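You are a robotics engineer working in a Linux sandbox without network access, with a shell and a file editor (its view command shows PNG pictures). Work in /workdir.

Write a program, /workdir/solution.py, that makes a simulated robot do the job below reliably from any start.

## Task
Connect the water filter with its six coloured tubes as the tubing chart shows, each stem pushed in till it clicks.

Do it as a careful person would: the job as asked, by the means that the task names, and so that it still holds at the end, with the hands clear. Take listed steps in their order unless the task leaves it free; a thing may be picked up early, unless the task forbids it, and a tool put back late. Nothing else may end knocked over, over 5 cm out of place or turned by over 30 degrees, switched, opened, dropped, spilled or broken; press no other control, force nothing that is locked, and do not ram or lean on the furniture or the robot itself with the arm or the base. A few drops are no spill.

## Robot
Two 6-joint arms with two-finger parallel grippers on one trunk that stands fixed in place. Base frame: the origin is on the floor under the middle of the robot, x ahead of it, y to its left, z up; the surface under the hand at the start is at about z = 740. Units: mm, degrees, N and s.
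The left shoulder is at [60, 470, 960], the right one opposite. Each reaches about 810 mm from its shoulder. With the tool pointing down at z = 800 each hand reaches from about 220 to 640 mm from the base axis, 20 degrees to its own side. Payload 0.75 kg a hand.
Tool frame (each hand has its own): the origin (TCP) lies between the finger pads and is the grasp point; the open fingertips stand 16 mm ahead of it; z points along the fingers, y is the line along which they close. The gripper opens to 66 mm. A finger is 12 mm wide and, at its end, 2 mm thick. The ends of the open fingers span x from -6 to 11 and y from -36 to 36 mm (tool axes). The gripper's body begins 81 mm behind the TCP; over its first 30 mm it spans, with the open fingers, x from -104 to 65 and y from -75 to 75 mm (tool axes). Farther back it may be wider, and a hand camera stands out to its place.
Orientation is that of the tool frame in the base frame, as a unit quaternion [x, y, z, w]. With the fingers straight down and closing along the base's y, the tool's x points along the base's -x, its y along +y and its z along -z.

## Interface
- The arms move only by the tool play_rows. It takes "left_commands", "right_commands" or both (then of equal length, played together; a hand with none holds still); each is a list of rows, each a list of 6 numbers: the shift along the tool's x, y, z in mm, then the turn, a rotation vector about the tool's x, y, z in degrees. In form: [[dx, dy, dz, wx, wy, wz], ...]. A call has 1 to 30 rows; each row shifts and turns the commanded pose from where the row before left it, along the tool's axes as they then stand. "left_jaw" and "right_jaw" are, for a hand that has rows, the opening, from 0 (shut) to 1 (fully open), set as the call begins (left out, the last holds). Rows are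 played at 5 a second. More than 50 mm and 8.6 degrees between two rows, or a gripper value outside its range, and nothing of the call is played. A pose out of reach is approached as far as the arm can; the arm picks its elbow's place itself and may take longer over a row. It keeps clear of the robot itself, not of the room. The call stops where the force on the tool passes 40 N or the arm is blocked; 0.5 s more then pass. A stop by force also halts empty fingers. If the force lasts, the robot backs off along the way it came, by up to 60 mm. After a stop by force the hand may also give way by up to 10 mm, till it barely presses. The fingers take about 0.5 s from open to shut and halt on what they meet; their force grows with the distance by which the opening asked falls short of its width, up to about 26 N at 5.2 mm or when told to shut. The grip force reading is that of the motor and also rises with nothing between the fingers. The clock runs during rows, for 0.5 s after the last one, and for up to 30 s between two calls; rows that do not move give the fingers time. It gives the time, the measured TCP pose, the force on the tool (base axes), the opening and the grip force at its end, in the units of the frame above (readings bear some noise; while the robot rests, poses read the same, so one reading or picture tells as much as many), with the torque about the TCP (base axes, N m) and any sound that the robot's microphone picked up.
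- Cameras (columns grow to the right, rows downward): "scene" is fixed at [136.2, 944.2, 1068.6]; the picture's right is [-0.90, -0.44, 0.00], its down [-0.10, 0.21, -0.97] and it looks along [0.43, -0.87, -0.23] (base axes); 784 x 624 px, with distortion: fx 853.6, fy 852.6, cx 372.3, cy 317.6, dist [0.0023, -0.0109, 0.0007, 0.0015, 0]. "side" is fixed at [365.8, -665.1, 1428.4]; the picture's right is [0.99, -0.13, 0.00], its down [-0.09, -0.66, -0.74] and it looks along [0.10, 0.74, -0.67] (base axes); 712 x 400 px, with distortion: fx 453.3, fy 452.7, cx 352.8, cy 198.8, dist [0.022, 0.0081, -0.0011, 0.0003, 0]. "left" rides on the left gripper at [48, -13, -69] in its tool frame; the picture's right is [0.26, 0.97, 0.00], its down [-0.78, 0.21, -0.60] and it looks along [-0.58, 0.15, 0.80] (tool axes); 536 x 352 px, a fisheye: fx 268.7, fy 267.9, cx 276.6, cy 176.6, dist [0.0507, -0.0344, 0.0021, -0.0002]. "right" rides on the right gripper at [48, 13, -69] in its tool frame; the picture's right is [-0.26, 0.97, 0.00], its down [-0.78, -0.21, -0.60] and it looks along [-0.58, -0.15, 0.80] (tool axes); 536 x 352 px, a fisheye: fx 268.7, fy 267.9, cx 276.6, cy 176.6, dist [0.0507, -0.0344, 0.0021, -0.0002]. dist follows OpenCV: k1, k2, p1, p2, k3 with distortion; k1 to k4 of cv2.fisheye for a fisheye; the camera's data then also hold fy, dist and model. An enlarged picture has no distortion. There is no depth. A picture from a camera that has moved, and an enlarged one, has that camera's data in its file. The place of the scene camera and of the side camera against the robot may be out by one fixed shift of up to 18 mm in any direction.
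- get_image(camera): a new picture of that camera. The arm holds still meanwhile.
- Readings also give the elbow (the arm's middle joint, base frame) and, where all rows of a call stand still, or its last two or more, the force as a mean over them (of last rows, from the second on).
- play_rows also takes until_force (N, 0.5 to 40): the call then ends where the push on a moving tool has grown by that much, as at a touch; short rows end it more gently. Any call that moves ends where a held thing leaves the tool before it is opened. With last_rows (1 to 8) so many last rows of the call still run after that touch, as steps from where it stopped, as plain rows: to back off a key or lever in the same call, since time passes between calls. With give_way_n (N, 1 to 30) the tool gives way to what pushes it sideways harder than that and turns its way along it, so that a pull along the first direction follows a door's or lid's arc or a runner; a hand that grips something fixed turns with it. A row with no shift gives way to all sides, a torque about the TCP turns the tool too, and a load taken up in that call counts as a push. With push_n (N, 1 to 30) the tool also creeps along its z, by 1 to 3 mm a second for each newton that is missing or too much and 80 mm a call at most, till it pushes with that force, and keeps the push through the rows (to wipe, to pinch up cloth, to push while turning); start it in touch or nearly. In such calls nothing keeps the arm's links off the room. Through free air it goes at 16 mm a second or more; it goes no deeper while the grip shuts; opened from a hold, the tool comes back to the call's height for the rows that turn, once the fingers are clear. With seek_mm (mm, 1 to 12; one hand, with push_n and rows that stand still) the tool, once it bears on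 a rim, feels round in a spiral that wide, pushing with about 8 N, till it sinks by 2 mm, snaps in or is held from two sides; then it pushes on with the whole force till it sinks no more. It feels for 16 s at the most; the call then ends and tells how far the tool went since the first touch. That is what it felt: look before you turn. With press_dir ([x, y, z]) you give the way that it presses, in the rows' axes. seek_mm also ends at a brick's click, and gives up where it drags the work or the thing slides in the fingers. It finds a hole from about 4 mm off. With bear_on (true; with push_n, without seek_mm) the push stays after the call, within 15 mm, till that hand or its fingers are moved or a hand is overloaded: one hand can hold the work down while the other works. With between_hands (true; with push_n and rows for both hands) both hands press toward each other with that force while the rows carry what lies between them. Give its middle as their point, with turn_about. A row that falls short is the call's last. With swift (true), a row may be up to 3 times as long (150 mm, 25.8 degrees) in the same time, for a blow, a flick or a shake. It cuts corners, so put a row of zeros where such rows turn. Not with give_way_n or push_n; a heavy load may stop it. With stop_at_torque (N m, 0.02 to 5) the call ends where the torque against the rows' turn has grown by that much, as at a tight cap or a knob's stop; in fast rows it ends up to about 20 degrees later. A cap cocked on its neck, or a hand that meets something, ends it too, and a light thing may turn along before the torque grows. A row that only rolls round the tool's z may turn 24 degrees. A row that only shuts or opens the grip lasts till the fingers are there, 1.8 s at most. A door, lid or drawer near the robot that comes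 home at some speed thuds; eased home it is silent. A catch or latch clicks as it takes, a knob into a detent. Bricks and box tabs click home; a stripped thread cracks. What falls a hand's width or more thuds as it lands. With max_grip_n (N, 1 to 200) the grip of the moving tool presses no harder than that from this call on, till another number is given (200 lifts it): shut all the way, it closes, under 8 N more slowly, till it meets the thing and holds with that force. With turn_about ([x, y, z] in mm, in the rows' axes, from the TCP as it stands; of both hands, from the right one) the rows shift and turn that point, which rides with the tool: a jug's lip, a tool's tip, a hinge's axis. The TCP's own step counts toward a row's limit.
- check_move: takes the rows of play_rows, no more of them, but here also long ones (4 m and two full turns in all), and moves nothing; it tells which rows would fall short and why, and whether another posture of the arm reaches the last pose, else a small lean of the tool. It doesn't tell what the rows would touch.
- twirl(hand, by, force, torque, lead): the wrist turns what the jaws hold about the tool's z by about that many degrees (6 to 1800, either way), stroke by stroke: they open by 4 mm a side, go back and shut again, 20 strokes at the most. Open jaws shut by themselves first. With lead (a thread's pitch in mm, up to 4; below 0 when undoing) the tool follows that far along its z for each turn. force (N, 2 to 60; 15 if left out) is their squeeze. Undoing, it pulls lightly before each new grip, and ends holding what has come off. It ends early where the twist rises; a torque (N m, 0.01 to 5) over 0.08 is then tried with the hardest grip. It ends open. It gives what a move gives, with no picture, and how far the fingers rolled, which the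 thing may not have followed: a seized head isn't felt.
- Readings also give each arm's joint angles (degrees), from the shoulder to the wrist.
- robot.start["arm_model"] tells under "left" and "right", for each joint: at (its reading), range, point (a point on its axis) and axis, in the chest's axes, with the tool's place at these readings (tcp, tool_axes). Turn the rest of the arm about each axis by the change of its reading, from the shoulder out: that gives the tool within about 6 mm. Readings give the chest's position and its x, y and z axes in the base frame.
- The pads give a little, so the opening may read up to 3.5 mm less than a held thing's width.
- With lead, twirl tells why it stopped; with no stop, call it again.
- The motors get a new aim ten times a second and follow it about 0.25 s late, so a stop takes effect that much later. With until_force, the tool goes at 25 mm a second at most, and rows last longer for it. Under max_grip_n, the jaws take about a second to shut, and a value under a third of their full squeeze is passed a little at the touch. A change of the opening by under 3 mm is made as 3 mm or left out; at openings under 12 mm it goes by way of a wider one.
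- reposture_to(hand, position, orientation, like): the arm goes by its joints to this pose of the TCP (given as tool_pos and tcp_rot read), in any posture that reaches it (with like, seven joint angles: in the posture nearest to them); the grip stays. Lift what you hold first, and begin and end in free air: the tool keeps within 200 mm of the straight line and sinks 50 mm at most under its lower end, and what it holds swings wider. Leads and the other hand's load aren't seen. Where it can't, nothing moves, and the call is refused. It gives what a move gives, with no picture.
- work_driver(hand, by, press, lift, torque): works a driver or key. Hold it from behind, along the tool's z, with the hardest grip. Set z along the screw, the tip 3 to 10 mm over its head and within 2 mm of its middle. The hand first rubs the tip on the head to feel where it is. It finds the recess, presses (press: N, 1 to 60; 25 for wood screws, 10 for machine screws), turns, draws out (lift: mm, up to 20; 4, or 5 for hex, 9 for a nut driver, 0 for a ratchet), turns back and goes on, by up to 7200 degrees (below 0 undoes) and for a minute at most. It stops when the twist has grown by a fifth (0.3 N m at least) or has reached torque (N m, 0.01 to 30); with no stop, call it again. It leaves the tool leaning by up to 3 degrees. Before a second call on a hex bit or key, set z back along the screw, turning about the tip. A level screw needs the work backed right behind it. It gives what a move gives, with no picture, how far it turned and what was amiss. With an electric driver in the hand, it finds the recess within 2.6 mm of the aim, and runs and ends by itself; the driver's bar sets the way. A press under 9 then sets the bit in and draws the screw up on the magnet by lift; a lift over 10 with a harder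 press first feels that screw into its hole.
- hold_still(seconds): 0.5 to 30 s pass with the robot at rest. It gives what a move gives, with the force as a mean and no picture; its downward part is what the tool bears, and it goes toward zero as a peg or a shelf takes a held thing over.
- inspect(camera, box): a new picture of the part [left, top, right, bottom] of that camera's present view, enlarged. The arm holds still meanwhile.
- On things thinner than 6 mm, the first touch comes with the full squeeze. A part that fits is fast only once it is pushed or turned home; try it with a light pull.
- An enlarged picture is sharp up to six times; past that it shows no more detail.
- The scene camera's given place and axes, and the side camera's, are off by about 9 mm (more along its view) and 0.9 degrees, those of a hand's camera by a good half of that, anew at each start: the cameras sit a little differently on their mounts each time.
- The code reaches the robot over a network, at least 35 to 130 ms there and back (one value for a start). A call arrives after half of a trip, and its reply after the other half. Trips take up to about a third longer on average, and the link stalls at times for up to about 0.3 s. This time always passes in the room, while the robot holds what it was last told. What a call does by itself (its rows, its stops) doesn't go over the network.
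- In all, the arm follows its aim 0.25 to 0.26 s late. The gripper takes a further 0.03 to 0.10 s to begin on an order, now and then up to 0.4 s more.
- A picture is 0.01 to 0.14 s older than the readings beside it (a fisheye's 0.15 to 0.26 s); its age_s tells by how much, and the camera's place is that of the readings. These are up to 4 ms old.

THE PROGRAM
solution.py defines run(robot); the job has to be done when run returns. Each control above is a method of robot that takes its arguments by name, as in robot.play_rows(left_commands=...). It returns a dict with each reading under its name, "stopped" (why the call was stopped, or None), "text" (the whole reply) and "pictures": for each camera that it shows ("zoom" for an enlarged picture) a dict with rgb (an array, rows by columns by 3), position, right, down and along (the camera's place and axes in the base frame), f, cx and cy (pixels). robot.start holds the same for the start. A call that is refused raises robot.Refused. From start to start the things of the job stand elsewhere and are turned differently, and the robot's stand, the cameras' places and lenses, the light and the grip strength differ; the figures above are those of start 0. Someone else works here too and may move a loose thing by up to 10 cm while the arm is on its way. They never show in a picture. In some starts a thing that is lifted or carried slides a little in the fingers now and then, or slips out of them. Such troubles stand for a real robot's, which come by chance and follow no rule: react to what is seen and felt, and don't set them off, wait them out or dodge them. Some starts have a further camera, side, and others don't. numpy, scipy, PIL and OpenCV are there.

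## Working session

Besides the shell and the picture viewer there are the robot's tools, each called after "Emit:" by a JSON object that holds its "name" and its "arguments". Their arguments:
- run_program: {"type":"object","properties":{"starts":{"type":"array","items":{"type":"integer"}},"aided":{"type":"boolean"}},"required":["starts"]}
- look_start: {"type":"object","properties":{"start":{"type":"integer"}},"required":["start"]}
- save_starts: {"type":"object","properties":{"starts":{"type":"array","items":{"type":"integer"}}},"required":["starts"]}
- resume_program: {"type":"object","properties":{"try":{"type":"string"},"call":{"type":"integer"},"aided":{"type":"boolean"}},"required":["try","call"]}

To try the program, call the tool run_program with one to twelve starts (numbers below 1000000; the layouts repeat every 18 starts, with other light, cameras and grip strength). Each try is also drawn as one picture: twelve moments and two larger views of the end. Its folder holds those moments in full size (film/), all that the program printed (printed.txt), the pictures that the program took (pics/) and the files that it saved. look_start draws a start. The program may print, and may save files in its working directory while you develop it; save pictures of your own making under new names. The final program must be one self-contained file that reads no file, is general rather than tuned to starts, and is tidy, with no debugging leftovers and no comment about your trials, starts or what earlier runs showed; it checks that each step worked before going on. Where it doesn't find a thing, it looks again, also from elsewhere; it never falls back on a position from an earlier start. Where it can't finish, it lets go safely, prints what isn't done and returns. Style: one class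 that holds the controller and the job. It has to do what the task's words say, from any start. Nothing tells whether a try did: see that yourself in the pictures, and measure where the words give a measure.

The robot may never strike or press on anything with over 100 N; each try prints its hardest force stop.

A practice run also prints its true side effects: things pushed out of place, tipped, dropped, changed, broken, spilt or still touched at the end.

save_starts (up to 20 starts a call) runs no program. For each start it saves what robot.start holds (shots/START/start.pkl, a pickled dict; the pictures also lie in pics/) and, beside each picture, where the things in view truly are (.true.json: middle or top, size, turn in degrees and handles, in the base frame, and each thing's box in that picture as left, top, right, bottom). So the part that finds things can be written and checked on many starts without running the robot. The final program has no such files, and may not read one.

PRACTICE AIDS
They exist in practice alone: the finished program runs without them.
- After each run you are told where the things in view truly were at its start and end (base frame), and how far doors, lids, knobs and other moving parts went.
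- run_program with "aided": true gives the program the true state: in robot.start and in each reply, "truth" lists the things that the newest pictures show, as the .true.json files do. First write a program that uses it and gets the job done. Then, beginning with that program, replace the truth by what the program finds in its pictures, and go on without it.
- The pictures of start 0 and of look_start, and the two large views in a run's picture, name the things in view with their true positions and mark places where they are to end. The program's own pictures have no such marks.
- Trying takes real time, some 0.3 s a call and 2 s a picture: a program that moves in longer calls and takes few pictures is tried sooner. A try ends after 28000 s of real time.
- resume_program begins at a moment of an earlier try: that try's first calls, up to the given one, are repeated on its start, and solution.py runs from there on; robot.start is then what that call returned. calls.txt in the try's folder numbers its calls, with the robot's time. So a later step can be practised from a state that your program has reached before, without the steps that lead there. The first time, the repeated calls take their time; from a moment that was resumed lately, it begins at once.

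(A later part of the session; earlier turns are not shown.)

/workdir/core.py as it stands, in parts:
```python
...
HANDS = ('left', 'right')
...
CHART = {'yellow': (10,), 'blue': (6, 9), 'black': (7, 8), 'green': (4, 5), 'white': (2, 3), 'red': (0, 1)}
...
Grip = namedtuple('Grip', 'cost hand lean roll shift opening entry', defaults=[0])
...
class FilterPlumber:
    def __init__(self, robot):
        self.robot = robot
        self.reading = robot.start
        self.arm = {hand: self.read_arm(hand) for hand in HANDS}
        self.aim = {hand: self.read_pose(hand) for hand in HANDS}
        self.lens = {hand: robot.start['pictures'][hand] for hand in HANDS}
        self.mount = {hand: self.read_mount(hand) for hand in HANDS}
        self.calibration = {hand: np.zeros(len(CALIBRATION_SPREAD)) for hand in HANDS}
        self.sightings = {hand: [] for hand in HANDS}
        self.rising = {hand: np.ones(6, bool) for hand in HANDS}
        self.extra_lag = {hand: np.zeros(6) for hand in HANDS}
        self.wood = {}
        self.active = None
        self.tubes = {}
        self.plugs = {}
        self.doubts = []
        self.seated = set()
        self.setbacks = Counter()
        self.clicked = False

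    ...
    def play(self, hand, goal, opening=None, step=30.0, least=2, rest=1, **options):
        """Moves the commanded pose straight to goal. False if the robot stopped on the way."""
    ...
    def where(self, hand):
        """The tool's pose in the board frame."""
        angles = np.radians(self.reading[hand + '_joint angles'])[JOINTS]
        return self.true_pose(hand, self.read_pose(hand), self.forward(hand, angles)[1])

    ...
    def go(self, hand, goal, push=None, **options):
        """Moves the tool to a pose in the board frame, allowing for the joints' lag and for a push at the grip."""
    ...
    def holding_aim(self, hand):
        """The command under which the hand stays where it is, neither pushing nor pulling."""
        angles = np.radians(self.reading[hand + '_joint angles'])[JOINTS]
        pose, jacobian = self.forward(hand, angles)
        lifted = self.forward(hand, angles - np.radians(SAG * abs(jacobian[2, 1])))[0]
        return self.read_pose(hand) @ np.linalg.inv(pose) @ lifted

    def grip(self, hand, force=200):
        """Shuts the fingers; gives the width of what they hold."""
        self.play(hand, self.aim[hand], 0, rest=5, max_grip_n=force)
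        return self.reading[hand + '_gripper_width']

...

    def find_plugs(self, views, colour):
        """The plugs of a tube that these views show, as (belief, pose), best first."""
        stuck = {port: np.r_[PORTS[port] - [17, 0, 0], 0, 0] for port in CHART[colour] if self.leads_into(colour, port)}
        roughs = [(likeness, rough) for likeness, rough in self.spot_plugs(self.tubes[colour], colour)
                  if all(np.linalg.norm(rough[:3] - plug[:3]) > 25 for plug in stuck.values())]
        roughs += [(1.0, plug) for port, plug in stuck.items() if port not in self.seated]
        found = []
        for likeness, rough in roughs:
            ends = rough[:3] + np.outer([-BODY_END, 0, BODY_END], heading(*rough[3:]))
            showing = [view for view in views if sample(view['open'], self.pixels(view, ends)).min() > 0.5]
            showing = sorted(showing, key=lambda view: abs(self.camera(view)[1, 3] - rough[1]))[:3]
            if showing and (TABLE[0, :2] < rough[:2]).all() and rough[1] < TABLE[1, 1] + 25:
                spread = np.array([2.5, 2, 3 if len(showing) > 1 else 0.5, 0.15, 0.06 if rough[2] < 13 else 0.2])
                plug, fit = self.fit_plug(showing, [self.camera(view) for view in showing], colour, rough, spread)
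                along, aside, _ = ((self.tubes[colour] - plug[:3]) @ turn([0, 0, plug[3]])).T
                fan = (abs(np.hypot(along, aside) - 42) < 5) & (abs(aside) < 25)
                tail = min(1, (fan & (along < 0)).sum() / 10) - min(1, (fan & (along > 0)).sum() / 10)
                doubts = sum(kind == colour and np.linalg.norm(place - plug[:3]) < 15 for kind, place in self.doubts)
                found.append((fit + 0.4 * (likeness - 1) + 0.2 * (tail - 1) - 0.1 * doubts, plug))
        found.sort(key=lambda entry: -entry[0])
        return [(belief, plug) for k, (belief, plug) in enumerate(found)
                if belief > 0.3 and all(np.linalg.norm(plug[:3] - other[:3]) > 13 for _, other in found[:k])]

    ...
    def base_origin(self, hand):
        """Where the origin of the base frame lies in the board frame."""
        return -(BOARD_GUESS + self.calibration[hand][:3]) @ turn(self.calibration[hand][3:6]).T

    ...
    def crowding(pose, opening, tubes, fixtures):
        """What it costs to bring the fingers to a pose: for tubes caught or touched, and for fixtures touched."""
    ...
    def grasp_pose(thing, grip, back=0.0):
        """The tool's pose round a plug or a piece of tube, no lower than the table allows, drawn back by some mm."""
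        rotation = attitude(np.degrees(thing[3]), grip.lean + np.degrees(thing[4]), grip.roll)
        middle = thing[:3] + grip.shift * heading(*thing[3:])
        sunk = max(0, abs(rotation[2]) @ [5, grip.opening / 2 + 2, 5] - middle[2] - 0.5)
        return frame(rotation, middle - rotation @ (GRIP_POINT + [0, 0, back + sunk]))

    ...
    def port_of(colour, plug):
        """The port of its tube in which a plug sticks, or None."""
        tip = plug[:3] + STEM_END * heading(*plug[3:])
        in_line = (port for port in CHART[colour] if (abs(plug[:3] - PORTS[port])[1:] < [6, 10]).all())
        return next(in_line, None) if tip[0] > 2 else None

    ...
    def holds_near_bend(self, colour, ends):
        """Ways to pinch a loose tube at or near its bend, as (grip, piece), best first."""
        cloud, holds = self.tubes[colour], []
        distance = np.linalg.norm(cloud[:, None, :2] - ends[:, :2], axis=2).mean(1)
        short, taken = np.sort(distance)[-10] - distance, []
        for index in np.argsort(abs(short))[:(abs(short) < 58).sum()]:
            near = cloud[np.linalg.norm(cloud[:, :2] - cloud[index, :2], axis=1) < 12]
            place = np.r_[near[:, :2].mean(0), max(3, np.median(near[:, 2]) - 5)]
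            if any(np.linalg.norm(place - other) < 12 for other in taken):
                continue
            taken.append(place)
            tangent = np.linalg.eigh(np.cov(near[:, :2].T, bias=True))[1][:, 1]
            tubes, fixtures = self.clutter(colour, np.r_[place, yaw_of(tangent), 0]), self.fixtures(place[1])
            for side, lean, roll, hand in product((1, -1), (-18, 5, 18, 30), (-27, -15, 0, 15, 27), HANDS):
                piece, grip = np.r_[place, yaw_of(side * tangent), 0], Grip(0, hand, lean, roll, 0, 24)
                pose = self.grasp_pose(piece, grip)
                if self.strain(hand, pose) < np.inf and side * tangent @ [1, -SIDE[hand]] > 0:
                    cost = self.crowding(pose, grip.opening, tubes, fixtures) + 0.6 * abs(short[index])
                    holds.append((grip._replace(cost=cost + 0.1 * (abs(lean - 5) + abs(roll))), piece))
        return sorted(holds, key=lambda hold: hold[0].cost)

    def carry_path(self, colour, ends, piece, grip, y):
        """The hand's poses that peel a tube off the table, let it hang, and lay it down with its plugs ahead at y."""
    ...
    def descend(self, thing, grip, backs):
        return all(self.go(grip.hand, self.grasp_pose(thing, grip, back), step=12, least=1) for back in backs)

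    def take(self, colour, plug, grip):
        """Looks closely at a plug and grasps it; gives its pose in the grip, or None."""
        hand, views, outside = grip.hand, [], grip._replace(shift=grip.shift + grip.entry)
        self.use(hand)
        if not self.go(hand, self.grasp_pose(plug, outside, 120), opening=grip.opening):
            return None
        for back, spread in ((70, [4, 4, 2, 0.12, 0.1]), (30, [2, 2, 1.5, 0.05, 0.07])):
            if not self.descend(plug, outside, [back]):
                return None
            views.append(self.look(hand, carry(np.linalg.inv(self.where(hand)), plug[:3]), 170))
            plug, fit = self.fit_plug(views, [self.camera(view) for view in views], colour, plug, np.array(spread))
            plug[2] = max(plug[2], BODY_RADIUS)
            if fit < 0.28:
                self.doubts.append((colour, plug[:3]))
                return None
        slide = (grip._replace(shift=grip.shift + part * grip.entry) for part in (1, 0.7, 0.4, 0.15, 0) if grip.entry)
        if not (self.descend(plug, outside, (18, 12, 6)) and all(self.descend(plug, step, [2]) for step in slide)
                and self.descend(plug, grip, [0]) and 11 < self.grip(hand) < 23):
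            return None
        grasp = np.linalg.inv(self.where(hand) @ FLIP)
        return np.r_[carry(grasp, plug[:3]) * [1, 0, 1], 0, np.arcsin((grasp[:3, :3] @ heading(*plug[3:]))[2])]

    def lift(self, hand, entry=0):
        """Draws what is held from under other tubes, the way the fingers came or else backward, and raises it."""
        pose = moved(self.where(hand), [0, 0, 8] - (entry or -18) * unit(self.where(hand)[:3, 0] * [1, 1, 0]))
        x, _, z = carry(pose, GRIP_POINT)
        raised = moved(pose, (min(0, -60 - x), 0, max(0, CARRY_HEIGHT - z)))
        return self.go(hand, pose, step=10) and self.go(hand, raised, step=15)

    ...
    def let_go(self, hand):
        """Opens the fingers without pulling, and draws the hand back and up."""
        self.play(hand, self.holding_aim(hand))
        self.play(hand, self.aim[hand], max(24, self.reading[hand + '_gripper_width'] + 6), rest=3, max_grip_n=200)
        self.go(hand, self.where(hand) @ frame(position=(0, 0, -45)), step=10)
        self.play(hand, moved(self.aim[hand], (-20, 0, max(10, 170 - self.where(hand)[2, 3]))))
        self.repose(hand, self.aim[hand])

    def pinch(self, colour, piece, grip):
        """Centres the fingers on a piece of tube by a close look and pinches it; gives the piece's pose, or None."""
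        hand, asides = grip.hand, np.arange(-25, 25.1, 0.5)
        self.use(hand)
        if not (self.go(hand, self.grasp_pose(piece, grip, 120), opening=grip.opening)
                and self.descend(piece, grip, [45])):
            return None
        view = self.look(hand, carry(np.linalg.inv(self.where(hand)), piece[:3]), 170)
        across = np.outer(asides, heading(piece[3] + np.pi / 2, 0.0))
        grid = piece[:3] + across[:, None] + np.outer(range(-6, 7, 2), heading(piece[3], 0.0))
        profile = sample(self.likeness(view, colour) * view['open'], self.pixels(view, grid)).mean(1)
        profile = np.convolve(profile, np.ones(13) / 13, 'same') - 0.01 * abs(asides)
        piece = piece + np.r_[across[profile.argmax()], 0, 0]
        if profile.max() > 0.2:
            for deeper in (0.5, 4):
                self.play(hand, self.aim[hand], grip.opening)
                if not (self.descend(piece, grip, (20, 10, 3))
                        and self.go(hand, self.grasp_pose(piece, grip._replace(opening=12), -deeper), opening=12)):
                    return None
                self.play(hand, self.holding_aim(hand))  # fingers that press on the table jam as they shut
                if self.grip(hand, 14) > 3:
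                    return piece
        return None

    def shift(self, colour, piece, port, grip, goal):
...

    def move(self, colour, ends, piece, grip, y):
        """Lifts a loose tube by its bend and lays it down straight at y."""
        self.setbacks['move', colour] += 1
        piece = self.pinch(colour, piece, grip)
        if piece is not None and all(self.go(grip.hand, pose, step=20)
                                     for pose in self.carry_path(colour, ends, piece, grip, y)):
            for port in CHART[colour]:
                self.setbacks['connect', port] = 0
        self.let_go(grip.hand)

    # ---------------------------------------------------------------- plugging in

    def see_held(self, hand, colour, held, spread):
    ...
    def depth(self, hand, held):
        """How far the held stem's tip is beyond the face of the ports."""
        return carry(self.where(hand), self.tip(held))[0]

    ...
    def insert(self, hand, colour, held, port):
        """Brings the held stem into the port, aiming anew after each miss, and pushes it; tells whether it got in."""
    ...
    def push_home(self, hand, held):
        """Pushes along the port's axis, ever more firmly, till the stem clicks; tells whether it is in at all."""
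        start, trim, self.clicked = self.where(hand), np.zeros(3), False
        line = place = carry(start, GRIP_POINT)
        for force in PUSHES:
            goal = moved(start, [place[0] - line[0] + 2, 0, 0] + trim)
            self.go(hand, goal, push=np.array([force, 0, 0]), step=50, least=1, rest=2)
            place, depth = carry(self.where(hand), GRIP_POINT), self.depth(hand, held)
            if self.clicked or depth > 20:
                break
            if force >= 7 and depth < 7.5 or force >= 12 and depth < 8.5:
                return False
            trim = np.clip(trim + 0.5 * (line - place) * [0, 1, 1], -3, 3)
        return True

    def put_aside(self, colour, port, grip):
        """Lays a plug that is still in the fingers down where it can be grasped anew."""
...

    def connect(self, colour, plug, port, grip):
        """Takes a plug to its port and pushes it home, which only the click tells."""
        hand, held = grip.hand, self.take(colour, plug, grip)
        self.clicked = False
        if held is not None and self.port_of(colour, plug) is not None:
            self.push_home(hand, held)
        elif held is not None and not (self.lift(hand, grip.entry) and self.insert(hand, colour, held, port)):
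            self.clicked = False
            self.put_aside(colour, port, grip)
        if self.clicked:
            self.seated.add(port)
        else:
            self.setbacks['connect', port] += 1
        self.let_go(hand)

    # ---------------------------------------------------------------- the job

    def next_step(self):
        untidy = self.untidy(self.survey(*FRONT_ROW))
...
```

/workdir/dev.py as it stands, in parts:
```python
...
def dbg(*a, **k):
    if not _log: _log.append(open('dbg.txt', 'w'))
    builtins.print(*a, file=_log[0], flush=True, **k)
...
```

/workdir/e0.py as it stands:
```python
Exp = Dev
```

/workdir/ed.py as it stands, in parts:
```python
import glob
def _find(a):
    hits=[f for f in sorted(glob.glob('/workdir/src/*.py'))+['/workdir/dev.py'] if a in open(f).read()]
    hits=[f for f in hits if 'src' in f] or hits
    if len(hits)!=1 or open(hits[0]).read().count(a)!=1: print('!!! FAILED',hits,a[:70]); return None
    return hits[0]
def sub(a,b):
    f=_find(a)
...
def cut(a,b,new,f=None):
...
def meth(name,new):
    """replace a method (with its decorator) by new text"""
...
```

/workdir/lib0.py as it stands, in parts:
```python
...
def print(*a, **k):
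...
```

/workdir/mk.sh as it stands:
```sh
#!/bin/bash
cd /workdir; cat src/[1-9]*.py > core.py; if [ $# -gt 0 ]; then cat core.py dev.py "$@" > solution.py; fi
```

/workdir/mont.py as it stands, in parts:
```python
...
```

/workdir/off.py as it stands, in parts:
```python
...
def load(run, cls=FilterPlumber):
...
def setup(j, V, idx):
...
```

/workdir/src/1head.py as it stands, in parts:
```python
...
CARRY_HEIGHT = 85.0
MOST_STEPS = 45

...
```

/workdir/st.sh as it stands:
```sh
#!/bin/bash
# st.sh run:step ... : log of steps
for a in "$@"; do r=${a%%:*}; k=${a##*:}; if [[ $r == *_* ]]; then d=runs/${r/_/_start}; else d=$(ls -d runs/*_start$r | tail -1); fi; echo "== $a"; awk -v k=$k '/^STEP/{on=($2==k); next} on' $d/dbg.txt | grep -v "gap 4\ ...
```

View /workdir/v/m.png

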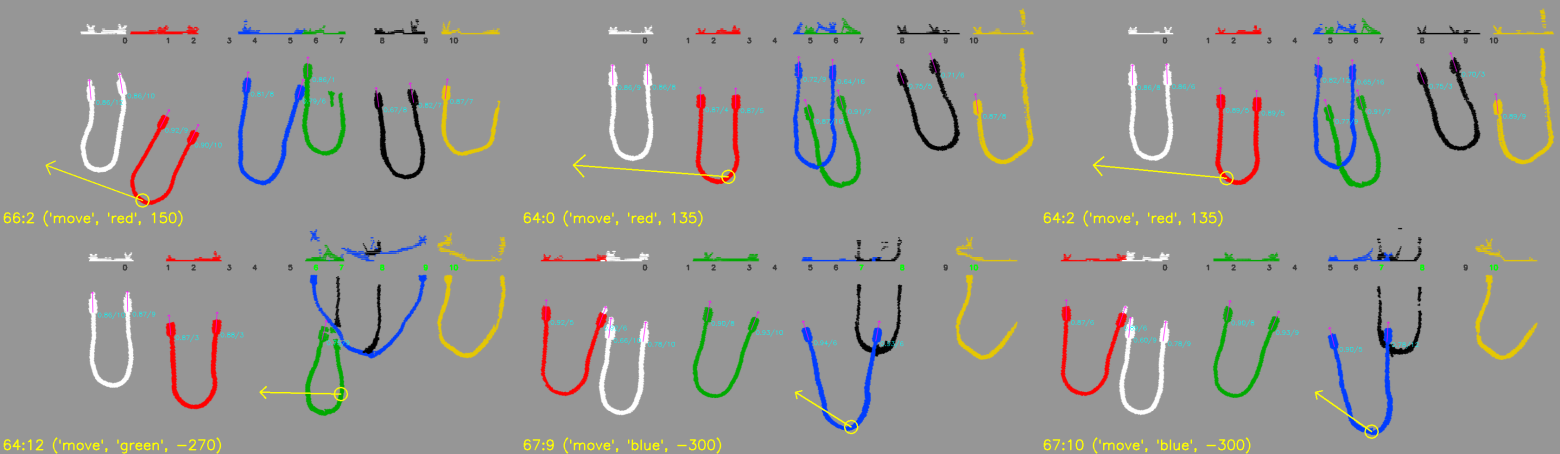

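```bash
cd /workdir && cat > t46.py <<'E'
import glob,re
from collections import defaultdict
C=defaultdict(list)
for run in sorted(glob.glob('runs/03[3-9]*_*')+glob.glob('runs/04*')):
    try: T=open(run+'/dbg.txt').read().split('STEP ')[1:]
    except: continue
    for s in T:
        m=re.search(r'(MOVE|SHIFT) (\w+) port \S+ cost 0 at (.*?) grip \S+ (\w+) (\S+) (\S+)',s)
        if not m: continue
        r='slip' if 'left the tool' in s else 'force' if 'STOP' in s else 'none' if 'pinch None' in s else 'ok'
        C[(m[1],abs(int(m[6])))].append(r)
        if r=='force': print(run[5:],s.split()[0],m[0],re.findall(r'at (\d+) N',s))
from collections import Counter
for k in sorted(C): print(k,dict(Counter(C[k])))
E
python3 t46.py; python3 - <<'E'
import sys; sys.path.insert(0,'/workdir')
from off import *
j,V=load('runs/036_start66'); D=V.D
for n in (194,195,196,197,238,239):
    name,k,r=D['calls'][n-1]; print(n,name,len(k.get('left_commands',[])),r['left_tool_pos'],r['left_tcp_rot'],r['left_force'],r['left_torque'],r['left_joint angles'],r['left_elbow'], r['right_tool_pos'])
print(D['calls'][195][2]['text'][:400])
s=D['steps'][2]; setup(j,V,s['views'][:1]); print(j.base_origin('left'),np.degrees(j.calibration['left'][3:]),j.calibration['left'][:3],j.calibration['left'][10:13])
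a=s['step'][2]; g=Grip(*a[3]); 
for b in (120,45,0):
    p=j.grasp_pose(a[2],g,b); t=p[:3,3]-j.base_origin('left'); print(t,(t-120*p[:3,2])[::2].sum(),p[:3,:3].round(2).tolist())
E
ls runs/036_start66/film | head -20
```

```text
033_start36 0 MOVE red port 135 cost 0 at -263 -56 3 -97 grip 0 left 5 0 ['50']
033_start36 1 MOVE red port 135 cost 0 at -235 130 3 -89 grip 0 left 5 0 ['49']
033_start36 4 MOVE blue port -465 cost 0 at -273 -140 3 -132 grip 3 left 30 0 ['56']
033_start36 6 MOVE green port -45 cost 0 at -255 -43 3 -93 grip 17 left 30 0 ['52']
033_start41 3 MOVE blue port -240 cost 0 at -272 -244 3 -85 grip 3 left 30 0 ['45']
036_start66 2 MOVE red port 150 cost 0 at -309 -40 3 -123 grip 0 left 5 0 ['60']
036_start66 3 MOVE red port 150 cost 0 at -306 -35 3 -127 grip 0 left 5 0 ['54']
036_start66 4 MOVE red port 150 cost 0 at -312 -46 3 -107 grip 0 left 5 0 ['52']
036_start66 5 MOVE red port 150 cost 0 at -305 -34 3 -129 grip 1 left 5 0 ['52']
036_start66 6 MOVE red port 150 cost 0 at -310 -40 3 -118 grip 0 left 5 0 ['51']
('MOVE', 0) {'force': 10, 'ok': 142, 'none': 5}
('MOVE', 15) {'ok': 54, 'slip': 2, 'none': 2}
('MOVE', 27) {'ok': 20, 'none': 2, 'slip': 7}
('SHIFT', 0) {'ok': 85, 'none': 2}
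('SHIFT', 10) {'ok': 9}
('SHIFT', 20) {'ok': 3}
('SHIFT', 30) {'ok': 2}
194 play_rows 2 [259.1, 425.4, 762.7] [0.89, 0.454, -0.033, 0.024] [4.4, -0.1, 6.7] [0.03, 0.25, -0.05] [8.3, 9.9, 0.0, 151.0, 12.3, 21.1, -129.2] [168.8, 453.9, 1244.8] [299.0, -429.9, 1014.7]
195 play_rows 2 [258.5, 425.1, 756.6] [0.889, 0.455, -0.034, 0.024] [2.2, 0.6, 7.2] [-0.04, 0.21, -0.06] [8.4, 11.6, 0.0, 151.0, 13.4, 19.4, -130.2] [178.0, 453.1, 1242.1] [299.0, -429.9, 1014.7]
196 play_rows 3 [255.4, 427.5, 755.9] [0.888, 0.458, -0.038, 0.023] [2.7, 2.7, 8.4] [0.22, -0.15, 0.14] [7.6, 11.6, 0.0, 151.3, 13.8, 19.7, -131.0] [178.1, 454.1, 1242.2] [298.7, -429.6, 1014.8]
197 play_rows 3 [255.2, 427.6, 755.9] [0.888, 0.458, -0.038, 0.023] [-1.5, 1.3, 5.6] [0.2, -0.1, 0.11] [7.6, 11.6, 0.0, 151.4, 13.8, 19.7, -131.0] [178.1, 454.1, 1242.2] [298.7, -429.6, 1014.7]
238 play_rows 2 [261.5, 430.4, 756.1] [0.906, 0.421, -0.035, 0.021] [3.0, 1.1, 12.1] [0.15, 0.32, -0.07] [7.2, 12.1, 0.0, 150.2, 11.9, 20.2, -134.4] [180.0, 455.1, 1240.9] [299.1, -430.0, 1014.4]
239 play_rows 3 [257.6, 433.6, 756.0] [0.904, 0.425, -0.039, 0.016] [-4.5, 8.1, 10.7] [0.14, -0.46, 0.22] [6.6, 11.9, 0.0, 150.6, 11.2, 20.7, -133.8] [180.1, 456.0, 1240.9] [299.1, -429.9, 1014.4]
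t: 299.8
left_tool_pos: [255.4, 427.5, 755.9]
left_tcp_rot: [0.888, 0.458, -0.038, 0.023]
left_force: [2.7, 2.7, 8.4]
left_torque: [0.22, -0.15, 0.14]
left_gripper_width: 17.2
left_gripper_force: 4.0
left_joint angles: [7.6, 11.6, 0.0, 151.3, 13.8, 19.7, -131.0]
left_elbow: [178.1, 454.1, 1242.2]
right_tool_pos: [298.7, -429.6, 1014.8]
right_tcp_rot: [0.0, 1.0, -0.004, -0.011]
right_force: [0.7, -
[-520. -370. -740.] [0. 0. 0. 0. 0. 0. 0. 0. 0. 0. 0. 0. 0.] [0. 0. 0.] [0. 0. 0.]
[216.9  340.16 875.41] 1217.5026207721835 [[0.54, 0.84, -0.05], [0.84, -0.54, -0.07], [-0.09, 0.0, -1.0]]
[213.37 334.66 800.7 ] 1139.259399800079 [[0.54, 0.84, -0.05], [0.84, -0.54, -0.07], [-0.09, 0.0, -1.0]]
[211.26 331.36 755.87] 1092.3134672168162 [[0.54, 0.84, -0.05], [0.84, -0.54, -0.07], [-0.09, 0.0, -1.0]]
00_0s.png
01_51s.png
02_111s.png
03_155s.png
04_248s.png
05_403s.png
06_631s.png
07_826s.png
08_1018s.png
09_1189s.png
10_1465s.png
11_1751s.png
```

```bash
cd /workdir && cat > e_.py <<'E'
from ed import *
meth('connect','''    def connect(self, colour, plug, port, grip):
        """Takes a plug to its port and pushes it home, which the click tells."""
        self.clicked = False
        hand, held = grip.hand, self.take(colour, plug, grip)
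        if held is not None and self.port_of(colour, plug) is not None:
            self.setbacks['push', port] += int(self.depth(hand, held) > 15.5)
            self.push_home(hand, held)
        elif held is not None and not (self.lift(hand, grip.entry) and self.insert(hand, colour, held, port)):
            self.put_aside(colour, port, grip)
            self.clicked = False
        self.let_go(hand)
        # A stem that is in to its shoulder and yields no further to three firm pushes has clicked unheard.
        if self.clicked or self.setbacks['push', port] >= 3:
            self.seated.add(port)
            self.setbacks['push', port] = 0
        else:
            self.setbacks['connect', port] += 1
''')
sub("""        start, trim, self.clicked = self.where(hand), np.zeros(3), False
""","""        start, trim = self.where(hand), np.zeros(3)
""")
sub("""        if profile.max() > 0.2:
            for deeper in (0.5, 4):
                self.play(hand, self.aim[hand], grip.opening)
                if not (self.descend(piece, grip, (20, 10, 3))
                        and self.go(hand, self.grasp_pose(piece, grip._replace(opening=12), -deeper), opening=12)):
                    return None
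                self.play(hand, self.holding_aim(hand))  # fingers that press on the table jam as they shut
                if self.grip(hand, 14) > 3:
                    return piece
        return None
""","""        for deeper in (0.5, 4) if profile.max() > 0.2 else ():
            for opening, backs in ((grip.opening, (20, 10, 3)), (12, [-deeper])):
                if not (self.play(hand, self.aim[hand], opening)
                        and self.descend(piece, grip._replace(opening=opening), backs)):
                    return None
                self.play(hand, self.holding_aim(hand))  # fingers that press on the table jam as they shut
            if self.grip(hand, 14) > 3:
                return piece
        return None
""")
meth('move','''    def move(self, colour, ends, piece, grip, y):
        """Lifts a loose tube by its bend and lays it down straight at y."""
        self.setbacks['move', colour] += 1
        held = self.pinch(colour, piece, grip)
        if held is not None and all(self.go(grip.hand, pose, step=20)
                                    for pose in self.carry_path(colour, ends, held, grip, y)):
            for port in CHART[colour]:
                self.setbacks['connect', port] = 0
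        else:
            self.failures.append((colour, piece[:3]))
        self.let_go(grip.hand)
''')
sub("self.doubts.append((colour, plug[:3]))","self.failures.append((colour, plug[:3]))")
sub("        self.doubts = []\n","        self.failures = []\n")
sub("""                doubts = sum(kind == colour and np.linalg.norm(place - plug[:3]) < 15 for kind, place in self.doubts)
""","""                doubts = self.failures_near(colour, plug[:3], 15)
""")
sub("""    def find_plugs(self, views, colour):""","""    def failures_near(self, colour, place, radius):
        \"\"\"How often a grasp of this tube has come to nothing near a place.\"\"\"
        return sum(kind == colour and np.linalg.norm(other - place) < radius for kind, other in self.failures)

    def find_plugs(self, views, colour):""")
sub("""            for side, lean, roll, hand in product((1, -1), (-18, 5, 18, 30), (-27, -15, 0, 15, 27), HANDS):
""","""            base = 0.6 * abs(short[index]) + 10 * self.failures_near(colour, place, 22)
            for side, lean, roll, hand in product((1, -1), (-18, 5, 18, 30), (-27, -15, 0, 15, 27), HANDS):
""")
sub("""                    cost = self.crowding(pose, grip.opening, tubes, fixtures) + 0.6 * abs(short[index])
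                    holds.append((grip._replace(cost=cost + 0.1 * (abs(lean - 5) + abs(roll))), piece))
""","""                    cost = base + self.crowding(pose, grip.opening, tubes, fixtures)
                    holds.append((grip._replace(cost=cost + 0.1 * abs(lean - 5) + 0.012 * roll ** 2), piece))
""")
E
python3 e_.py; grep -n doubts *.py | grep -v "^core\|^solution\|^e_" | head -5; ./mk.sh e0.py; for a in 57:13 58:5 58:7 68:11 64:11 69:13; do ./st.sh $a | grep -v "push \|gap -1\|hole 0" | cut -c1-100 | head -28; done; python3 tv.py 6 300 57:13:2,3,6 58:7:2,3,6 68:11:2,3,6 64:11:2,3,6 69:13:2,3,6 58:5:2,3,5
```

```text
== 57:13
CONNECT red port 1 cost 0 at -83 114 10 7 -0 grip 4 left 18 20 -2 20 0
  v198 take red -87.0 113.2 10.7 12.6 -10.4 fit 0.57
  v199 take red -86.0 113.7 9.2 13.5 -10.3 fit 0.44
  grip 13.9 call 787
  v200 held red 4.1 0.4 -12.0 3.1 -19.3 fit 0.54 tip -30.5 1.9 21.3 w 13.6
  v201 held red 3.7 0.1 -11.5 2.7 -17.0 fit 0.44 tip -30.4 1.4 19.7 w 13.6
    hole None
     gap -5 tip 1.7 1.3 -4.4 F -16 6 0
  v203 held red 3.5 0.1 -11.4 2.0 -17.1 fit 0.40 tip -30.2 1.0 19.7 w 13.6
     gap -5 tip 1.6 0.6 -4.1 F -16 6 1
  v204 held red 4.1 0.4 -12.0 2.5 -17.5 fit 0.45 tip -30.8 1.6 20.4 w 13.6
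     gap -5 tip 0.2 -0.8 -0.2 F -20 6 5
  v205 held red 3.7 0.0 -11.2 2.2 -16.5 fit 0.44 tip -30.5 1.1 19.1 w 13.6
     gap -5 tip 0.7 0.2 -3.0 F -21 7 2
  v206 held red 2.8 -0.2 -10.5 2.1 -15.7 fit 0.42 tip -29.7 0.8 18.1 w 13.6
     gap -5 tip 1.6 0.7 -3.8 F -11 3 0
  v207 held red 3.5 0.1 -11.1 2.5 -17.5 fit 0.39 tip -30.1 1.3 19.5 w 13.6
     gap -5 tip -0.3 -2.0 -1.1 F -22 7 4
  v208 held red 3.4 0.0 -11.0 3.0 -18.0 fit 0.42 tip -30.0 1.4 19.7 w 13.6
     gap -5 tip -0.3 -1.5 0.8 F -21 7 4
  v209 held red 3.4 -0.1 -11.0 1.6 -18.0 fit 0.35 tip -30.0 0.6 19.7 w 13.6
     gap -5 tip 0.6 0.2 -3.9 F -21 7 4
RESULT red 1 False call 881
== 58:5
CONNECT black port 7 cost 0 at -123 -509 9 29 -5 grip 1 right 18 0 -2 26 0
  v101 take black -121.5 -507.7 7.1 27.6 -18.6 fit 0.53
  v102 take black -120.8 -507.2 5.9 27.8 -19.0 fit 0.45
  grip 13.7 call 353
  v103 held black -1.6 -0.4 -13.7 0.8 1.3 fit 0.37 tip -26.4 0.1 13.0 w 13.7
  v104 held black -1.4 0.1 -14.2 0.6 1.9 fit 0.34 tip -26.6 0.4 13.2 w 13.7
     gap -5 tip -5.1 3.2 -2.5 F -29 -15 8
  v106 held black -1.4 0.1 -13.9 0.6 1.3 fit 0.35 tip -26.6 0.4 13.2 w 13.7
     gap -5 tip -4.2 2.4 -0.4 F -30 -16 11
RESULT black 7 False call 387
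== 58:7
CONNECT black port 8 cost 0 at -40 -520 11 -19 -6 grip 1 right 18 0 -2 26 0
  v127 take black -38.4 -520.3 6.1 -20.3 -1.3 fit 0.53
  v128 take black -39.3 -519.9 8.0 -20.2 -1.0 fit 0.45
  grip 14.4 call 478
  v129 held black 1.3 0.1 -11.0 -0.1 -19.7 fit 0.22 tip -27.7 0.1 20.4 w 14.4
  v130 held black 1.4 0.0 -11.6 -0.2 -21.7 fit 0.21 tip -27.4 -0.1 22.0 w 14.4
     gap -5 tip 3.6 1.5 -0.3 F -13 -10 3
     gap -8 tip 3.7 2.2 -1.1 F -17 -12 4
  v132 held black 1.7 -0.0 -11.4 -1.5 -18.6 fit 0.24 tip -28.2 -0.7 20.3 w 14.4
     gap -5 tip 3.5 -0.1 -0.0 F -13 -10 2
     gap -8 tip 3.6 0.9 -1.1 F -18 -12 3
  v133 held black 1.9 0.0 -11.3 -1.5 -18.1 fit 0.24 tip -28.5 -0.7 20.0 w 14.4
     gap -5 tip 3.7 0.2 0.2 F -14 -11 2
     gap -8 tip 3.4 1.1 -0.8 F -17 -11 4
  v134 held black 1.2 0.0 -10.4 -1.2 -19.5 fit 0.24 tip -27.6 -0.5 19.7 w 14.4
     gap -5 tip 2.9 0.3 -0.1 F -14 -11 3
     gap -8 tip 2.7 1.2 -1.5 F -18 -12 4
  v135 held black 0.8 -0.0 -10.1 -1.4 -20.3 fit 0.26 tip -27.1 -0.7 19.8 w 14.4
     gap -5 tip 2.6 0.7 -1.7 F -17 -10 4
     gap -8 tip 2.5 2.2 -3.8 F -21 -14 5
  v136 held black 0.6 0.0 -9.6 -1.1 -21.0 fit 0.25 tip -26.7 -0.5 19.7 w 14.4
     gap -5 tip 2.4 0.7 -0.5 F -15 -11 4
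     gap -8 tip 2.3 1.4 -1.8 F -18 -12 4
  v137 held black 0.4 0.1 -9.3 -1.3 -21.4 fit 0.25 tip -26.4 -0.5 19.5 w 14.4
     gap -5 tip 1.9 0.7 0.2 F -18 -11 3
  v138 held black 0.4 0.1 -9.1 -1.1 -21.3 fit 0.24 tip -26.4 -0.4 19.3 w 14.4
     gap -5 tip 2.0 0.7 -3.2 F -16 -12 4
== 68:11
CONNECT white port 3 cost 0 at -87 -40 12 -1 -4 grip 1 left 18 0 -2 26 0
  v175 take white -86.2 -39.6 8.8 -1.2 -2.0 fit 0.69
  v176 take white -85.9 -39.5 8.4 -1.1 -1.7 fit 0.61
  grip 13.7 call 692
  v177 held white 3.4 -0.2 -11.0 0.8 -19.4 fit 0.34 tip -29.9 0.1 20.3 w 13.7
  v178 held white 4.7 -0.2 -9.7 0.3 -21.0 fit 0.25 tip -30.8 -0.1 19.7 w 13.7
     gap -5 tip 2.1 -0.2 -0.6 F -14 8 2
  v180 held white 5.5 -0.1 -9.4 0.3 -22.4 fit 0.29 tip -31.4 0.0 20.1 w 13.7
     gap -5 tip 3.7 -0.1 -0.5 F -16 9 4
     gap -8 tip 4.1 -0.4 -0.6 F -21 12 6
  v181 held white 4.7 -0.1 -9.2 0.5 -27.2 fit 0.23 tip -29.6 0.1 22.0 w 13.7
  v182 held white 5.0 -0.2 -8.2 -0.0 -23.6 fit 0.33 tip -30.6 -0.2 19.5 w 13.7
  v183 held white 5.1 -0.2 -9.7 0.3 -21.2 fit 0.32 tip -31.2 -0.1 19.8 w 13.7
     gap -5 tip 3.5 0.1 -0.2 F -16 10 3
     gap -8 tip 4.6 -0.4 -0.1 F -21 12 6
  v184 held white 5.1 -0.2 -10.0 0.2 -21.2 fit 0.30 tip -31.2 -0.1 20.1 w 13.7
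     gap -5 tip 3.5 -0.3 -1.0 F -12 8 3
     gap -8 tip 4.4 -0.6 -1.4 F -22 12 6
  v185 held white 5.2 -0.1 -10.3 0.2 -19.6 fit 0.30 tip -31.6 -0.0 19.7 w 13.7
     gap -5 tip 3.1 0.1 -0.5 F -14 9 2
     gap -8 tip 4.3 0.2 -0.8 F -19 10 5
  v186 held white 5.0 -0.2 -10.2 -0.0 -20.2 fit 0.30 tip -31.3 -0.2 19.8 w 13.7
     gap -5 tip 0.7 -2.5 -0.9 F -21 11 5
  v187 held white 5.2 -0.1 -10.4 0.1 -20.1 fit 0.30 tip -31.5 -0.1 20.0 w 13.7
     gap -5 tip 3.7 -0.0 -0.2 F -14 9 1
     gap -8 tip 4.4 0.0 -0.6 F -18 10 3
  v188 held white 5.2 -0.1 -10.6 -0.1 -20.7 fit 0.28 tip -31.4 -0.2 20.4 w 13.7
== 64:11
CONNECT blue port 6 cost 0 at -139 -363 13 71 -4 grip 5 right 18 -20 -2 26 0
  v220 take blue -137.8 -359.7 7.1 71.7 -3.5 fit 0.62
  v221 take blue -137.6 -359.4 7.2 71.7 -3.4 fit 0.59
  grip 13.7 call 732
  v222 held blue 1.2 -0.9 -12.6 -0.3 -21.9 fit 0.40 tip -27.1 -1.0 23.0 w 13.7
  v223 held blue -0.0 0.1 -11.6 -0.5 -19.5 fit 0.34 tip -26.4 -0.1 21.0 w 13.7
     gap -5 tip 2.9 0.8 -0.0 F -13 -16 2
     gap -8 tip 3.1 2.3 -1.2 F -16 -17 4
  v225 held blue -0.3 -0.0 -11.4 -0.1 -16.4 fit 0.45 tip -26.6 -0.1 19.3 w 13.7
     gap -5 tip 2.5 0.8 -0.2 F -13 -14 3
     gap -8 tip 2.7 1.9 -0.5 F -16 -17 3
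  v226 held blue -0.2 -0.0 -11.8 -0.0 -15.8 fit 0.43 tip -26.7 -0.0 19.4 w 13.7
     gap -5 tip 2.8 1.0 0.2 F -14 -16 3
     gap -8 tip 2.8 2.0 -0.4 F -17 -17 3
  v227 held blue 0.0 0.0 -12.2 -0.3 -15.6 fit 0.42 tip -27.0 -0.1 19.7 w 13.7
     gap -5 tip 3.2 -0.0 0.0 F -13 -16 3
     gap -8 tip 3.2 1.6 -0.9 F -18 -16 2
  v228 held blue 0.0 -0.0 -12.3 -0.3 -15.7 fit 0.40 tip -27.0 -0.2 19.8 w 13.7
     gap -5 tip 3.1 1.0 0.2 F -13 -16 2
     gap -8 tip 3.2 1.5 -0.0 F -16 -18 3
  v229 held blue -0.2 0.1 -10.9 -0.5 -17.4 fit 0.37 tip -26.5 -0.1 19.2 w 13.7
     gap -5 tip 2.8 -1.3 -0.4 F -14 -14 3
     gap -8 tip 6.0 0.4 -2.0 F -14 -15 2
RESULT blue 6 True call 815
== 69:13
CONNECT white port 2 cost 0 at -89 -79 12 44 -10 grip 1 left 18 0 -2 26 0
  v194 take white -88.2 -81.4 10.9 47.4 -3.8 fit 0.62
  v195 take white -87.8 -81.1 9.7 47.4 -3.0 fit 0.55
  grip 14.4 call 773
  v196 held white 2.5 -0.1 -13.1 0.1 -16.3 fit 0.54 tip -29.3 -0.0 21.0 w 14.4
  v197 held white 2.8 -0.0 -14.4 0.5 -14.8 fit 0.30 tip -29.9 0.2 21.5 w 14.4
     gap -5 tip 3.2 -0.5 -1.2 F -18 13 4
     gap -8 tip 3.3 -0.5 -1.3 F -24 16 5
  v199 held white 4.5 -0.2 -15.2 1.8 -13.6 fit 0.29 tip -31.7 0.7 21.8 w 14.4
     gap -5 tip 3.5 -0.6 0.3 F -18 11 3
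     gap -8 tip 3.6 -1.9 -1.2 F -22 13 5
  v200 held white 5.1 -0.3 -14.6 2.8 -13.6 fit 0.29 tip -32.3 1.0 21.2 w 14.4
     gap -5 tip 3.8 0.3 0.9 F -19 12 2
     gap -8 tip 4.3 -0.9 -0.5 F -21 13 3
  v201 held white 5.3 -0.3 -14.0 2.7 -13.5 fit 0.29 tip -32.5 0.9 20.5 w 14.4
     gap -5 tip 4.1 0.5 0.3 F -18 11 2
     gap -8 tip 4.3 -0.7 -0.9 F -20 13 2
  v202 held white 5.2 -0.3 -14.1 2.0 -10.1 fit 0.29 tip -32.8 0.7 19.0 w 14.4
     gap -5 tip 4.1 1.1 -0.3 F -19 12 1
     gap -8 tip 4.3 -0.1 -1.1 F -22 12 4
   STOP 855 stopped in row 3 (left hand): the force on the tool passed its limit at 40 N (the readin
RESULT white 2 True call 860
```

View /workdir/v/m.png

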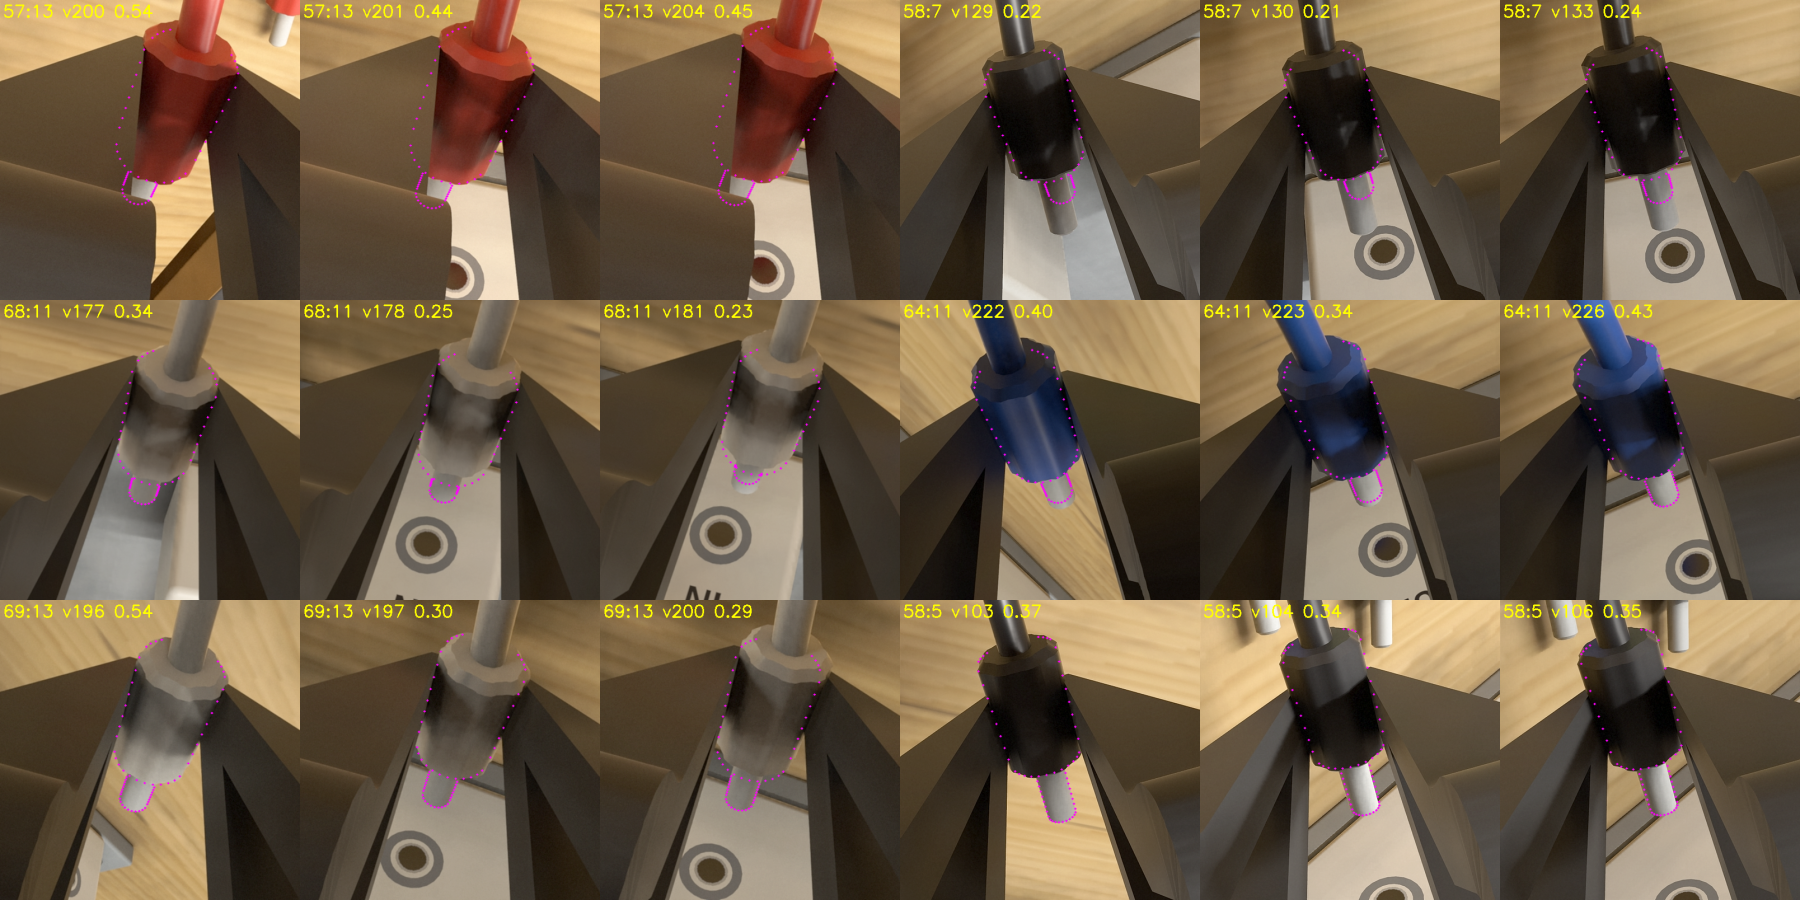

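```bash
cd /workdir && sed -i 's/^MOST_STEPS = 45/MOST_STEPS = 60/' src/1head.py && ./mk.sh e0.py && python3 -c "import ast;ast.parse(open('solution.py').read())" && python3 t29.py 18 19 22 25 28 30 31 2>&1 | cut -c1-200; rm -rf runs/03[0-3]_*/pics runs/0[01]*/pics 2>/dev/null; df -h /workdir | tail -1
```

```text
18 2s red>135(l5,0 c0) green>-45(l30,0 c2) blue>-300(l18,0 c1) green>-150(l-18,27 c28) LEFT []
19 2s red>135(l5,0 c0) blue>-465(r18,0 c1) green>-150(l18,-15 c8) blue>-300(l18,0 c1) LEFT []
22 2s red>135(l18,0 c1) green>-120(l30,0 c3) blue>-285(l30,-15 c13) LEFT []
25 4s black>-495(r-18,15 c5) red>135(l5,-27 c19) white>0(l5,0 c0) blue>-270(l30,-15 c5) green>-150(l30,0 c2) LEFT []
28 1s red>135(l-18,-15 c13) blue>-240(l30,-15 c6) green>-135(l-18,0 c16) LEFT []
30 3s blue>-270(l5,0 c1) white>45(l5,0 c0) red>150(l18,0 c1) green>-150(l30,0 c3) LEFT []
31 1s red>150(l5,0 c0) black>-480(l18,0 c1) green>-150(l18,-15 c5) LEFT []
/dev/vda        252G  9.0G   73G  12% /
```

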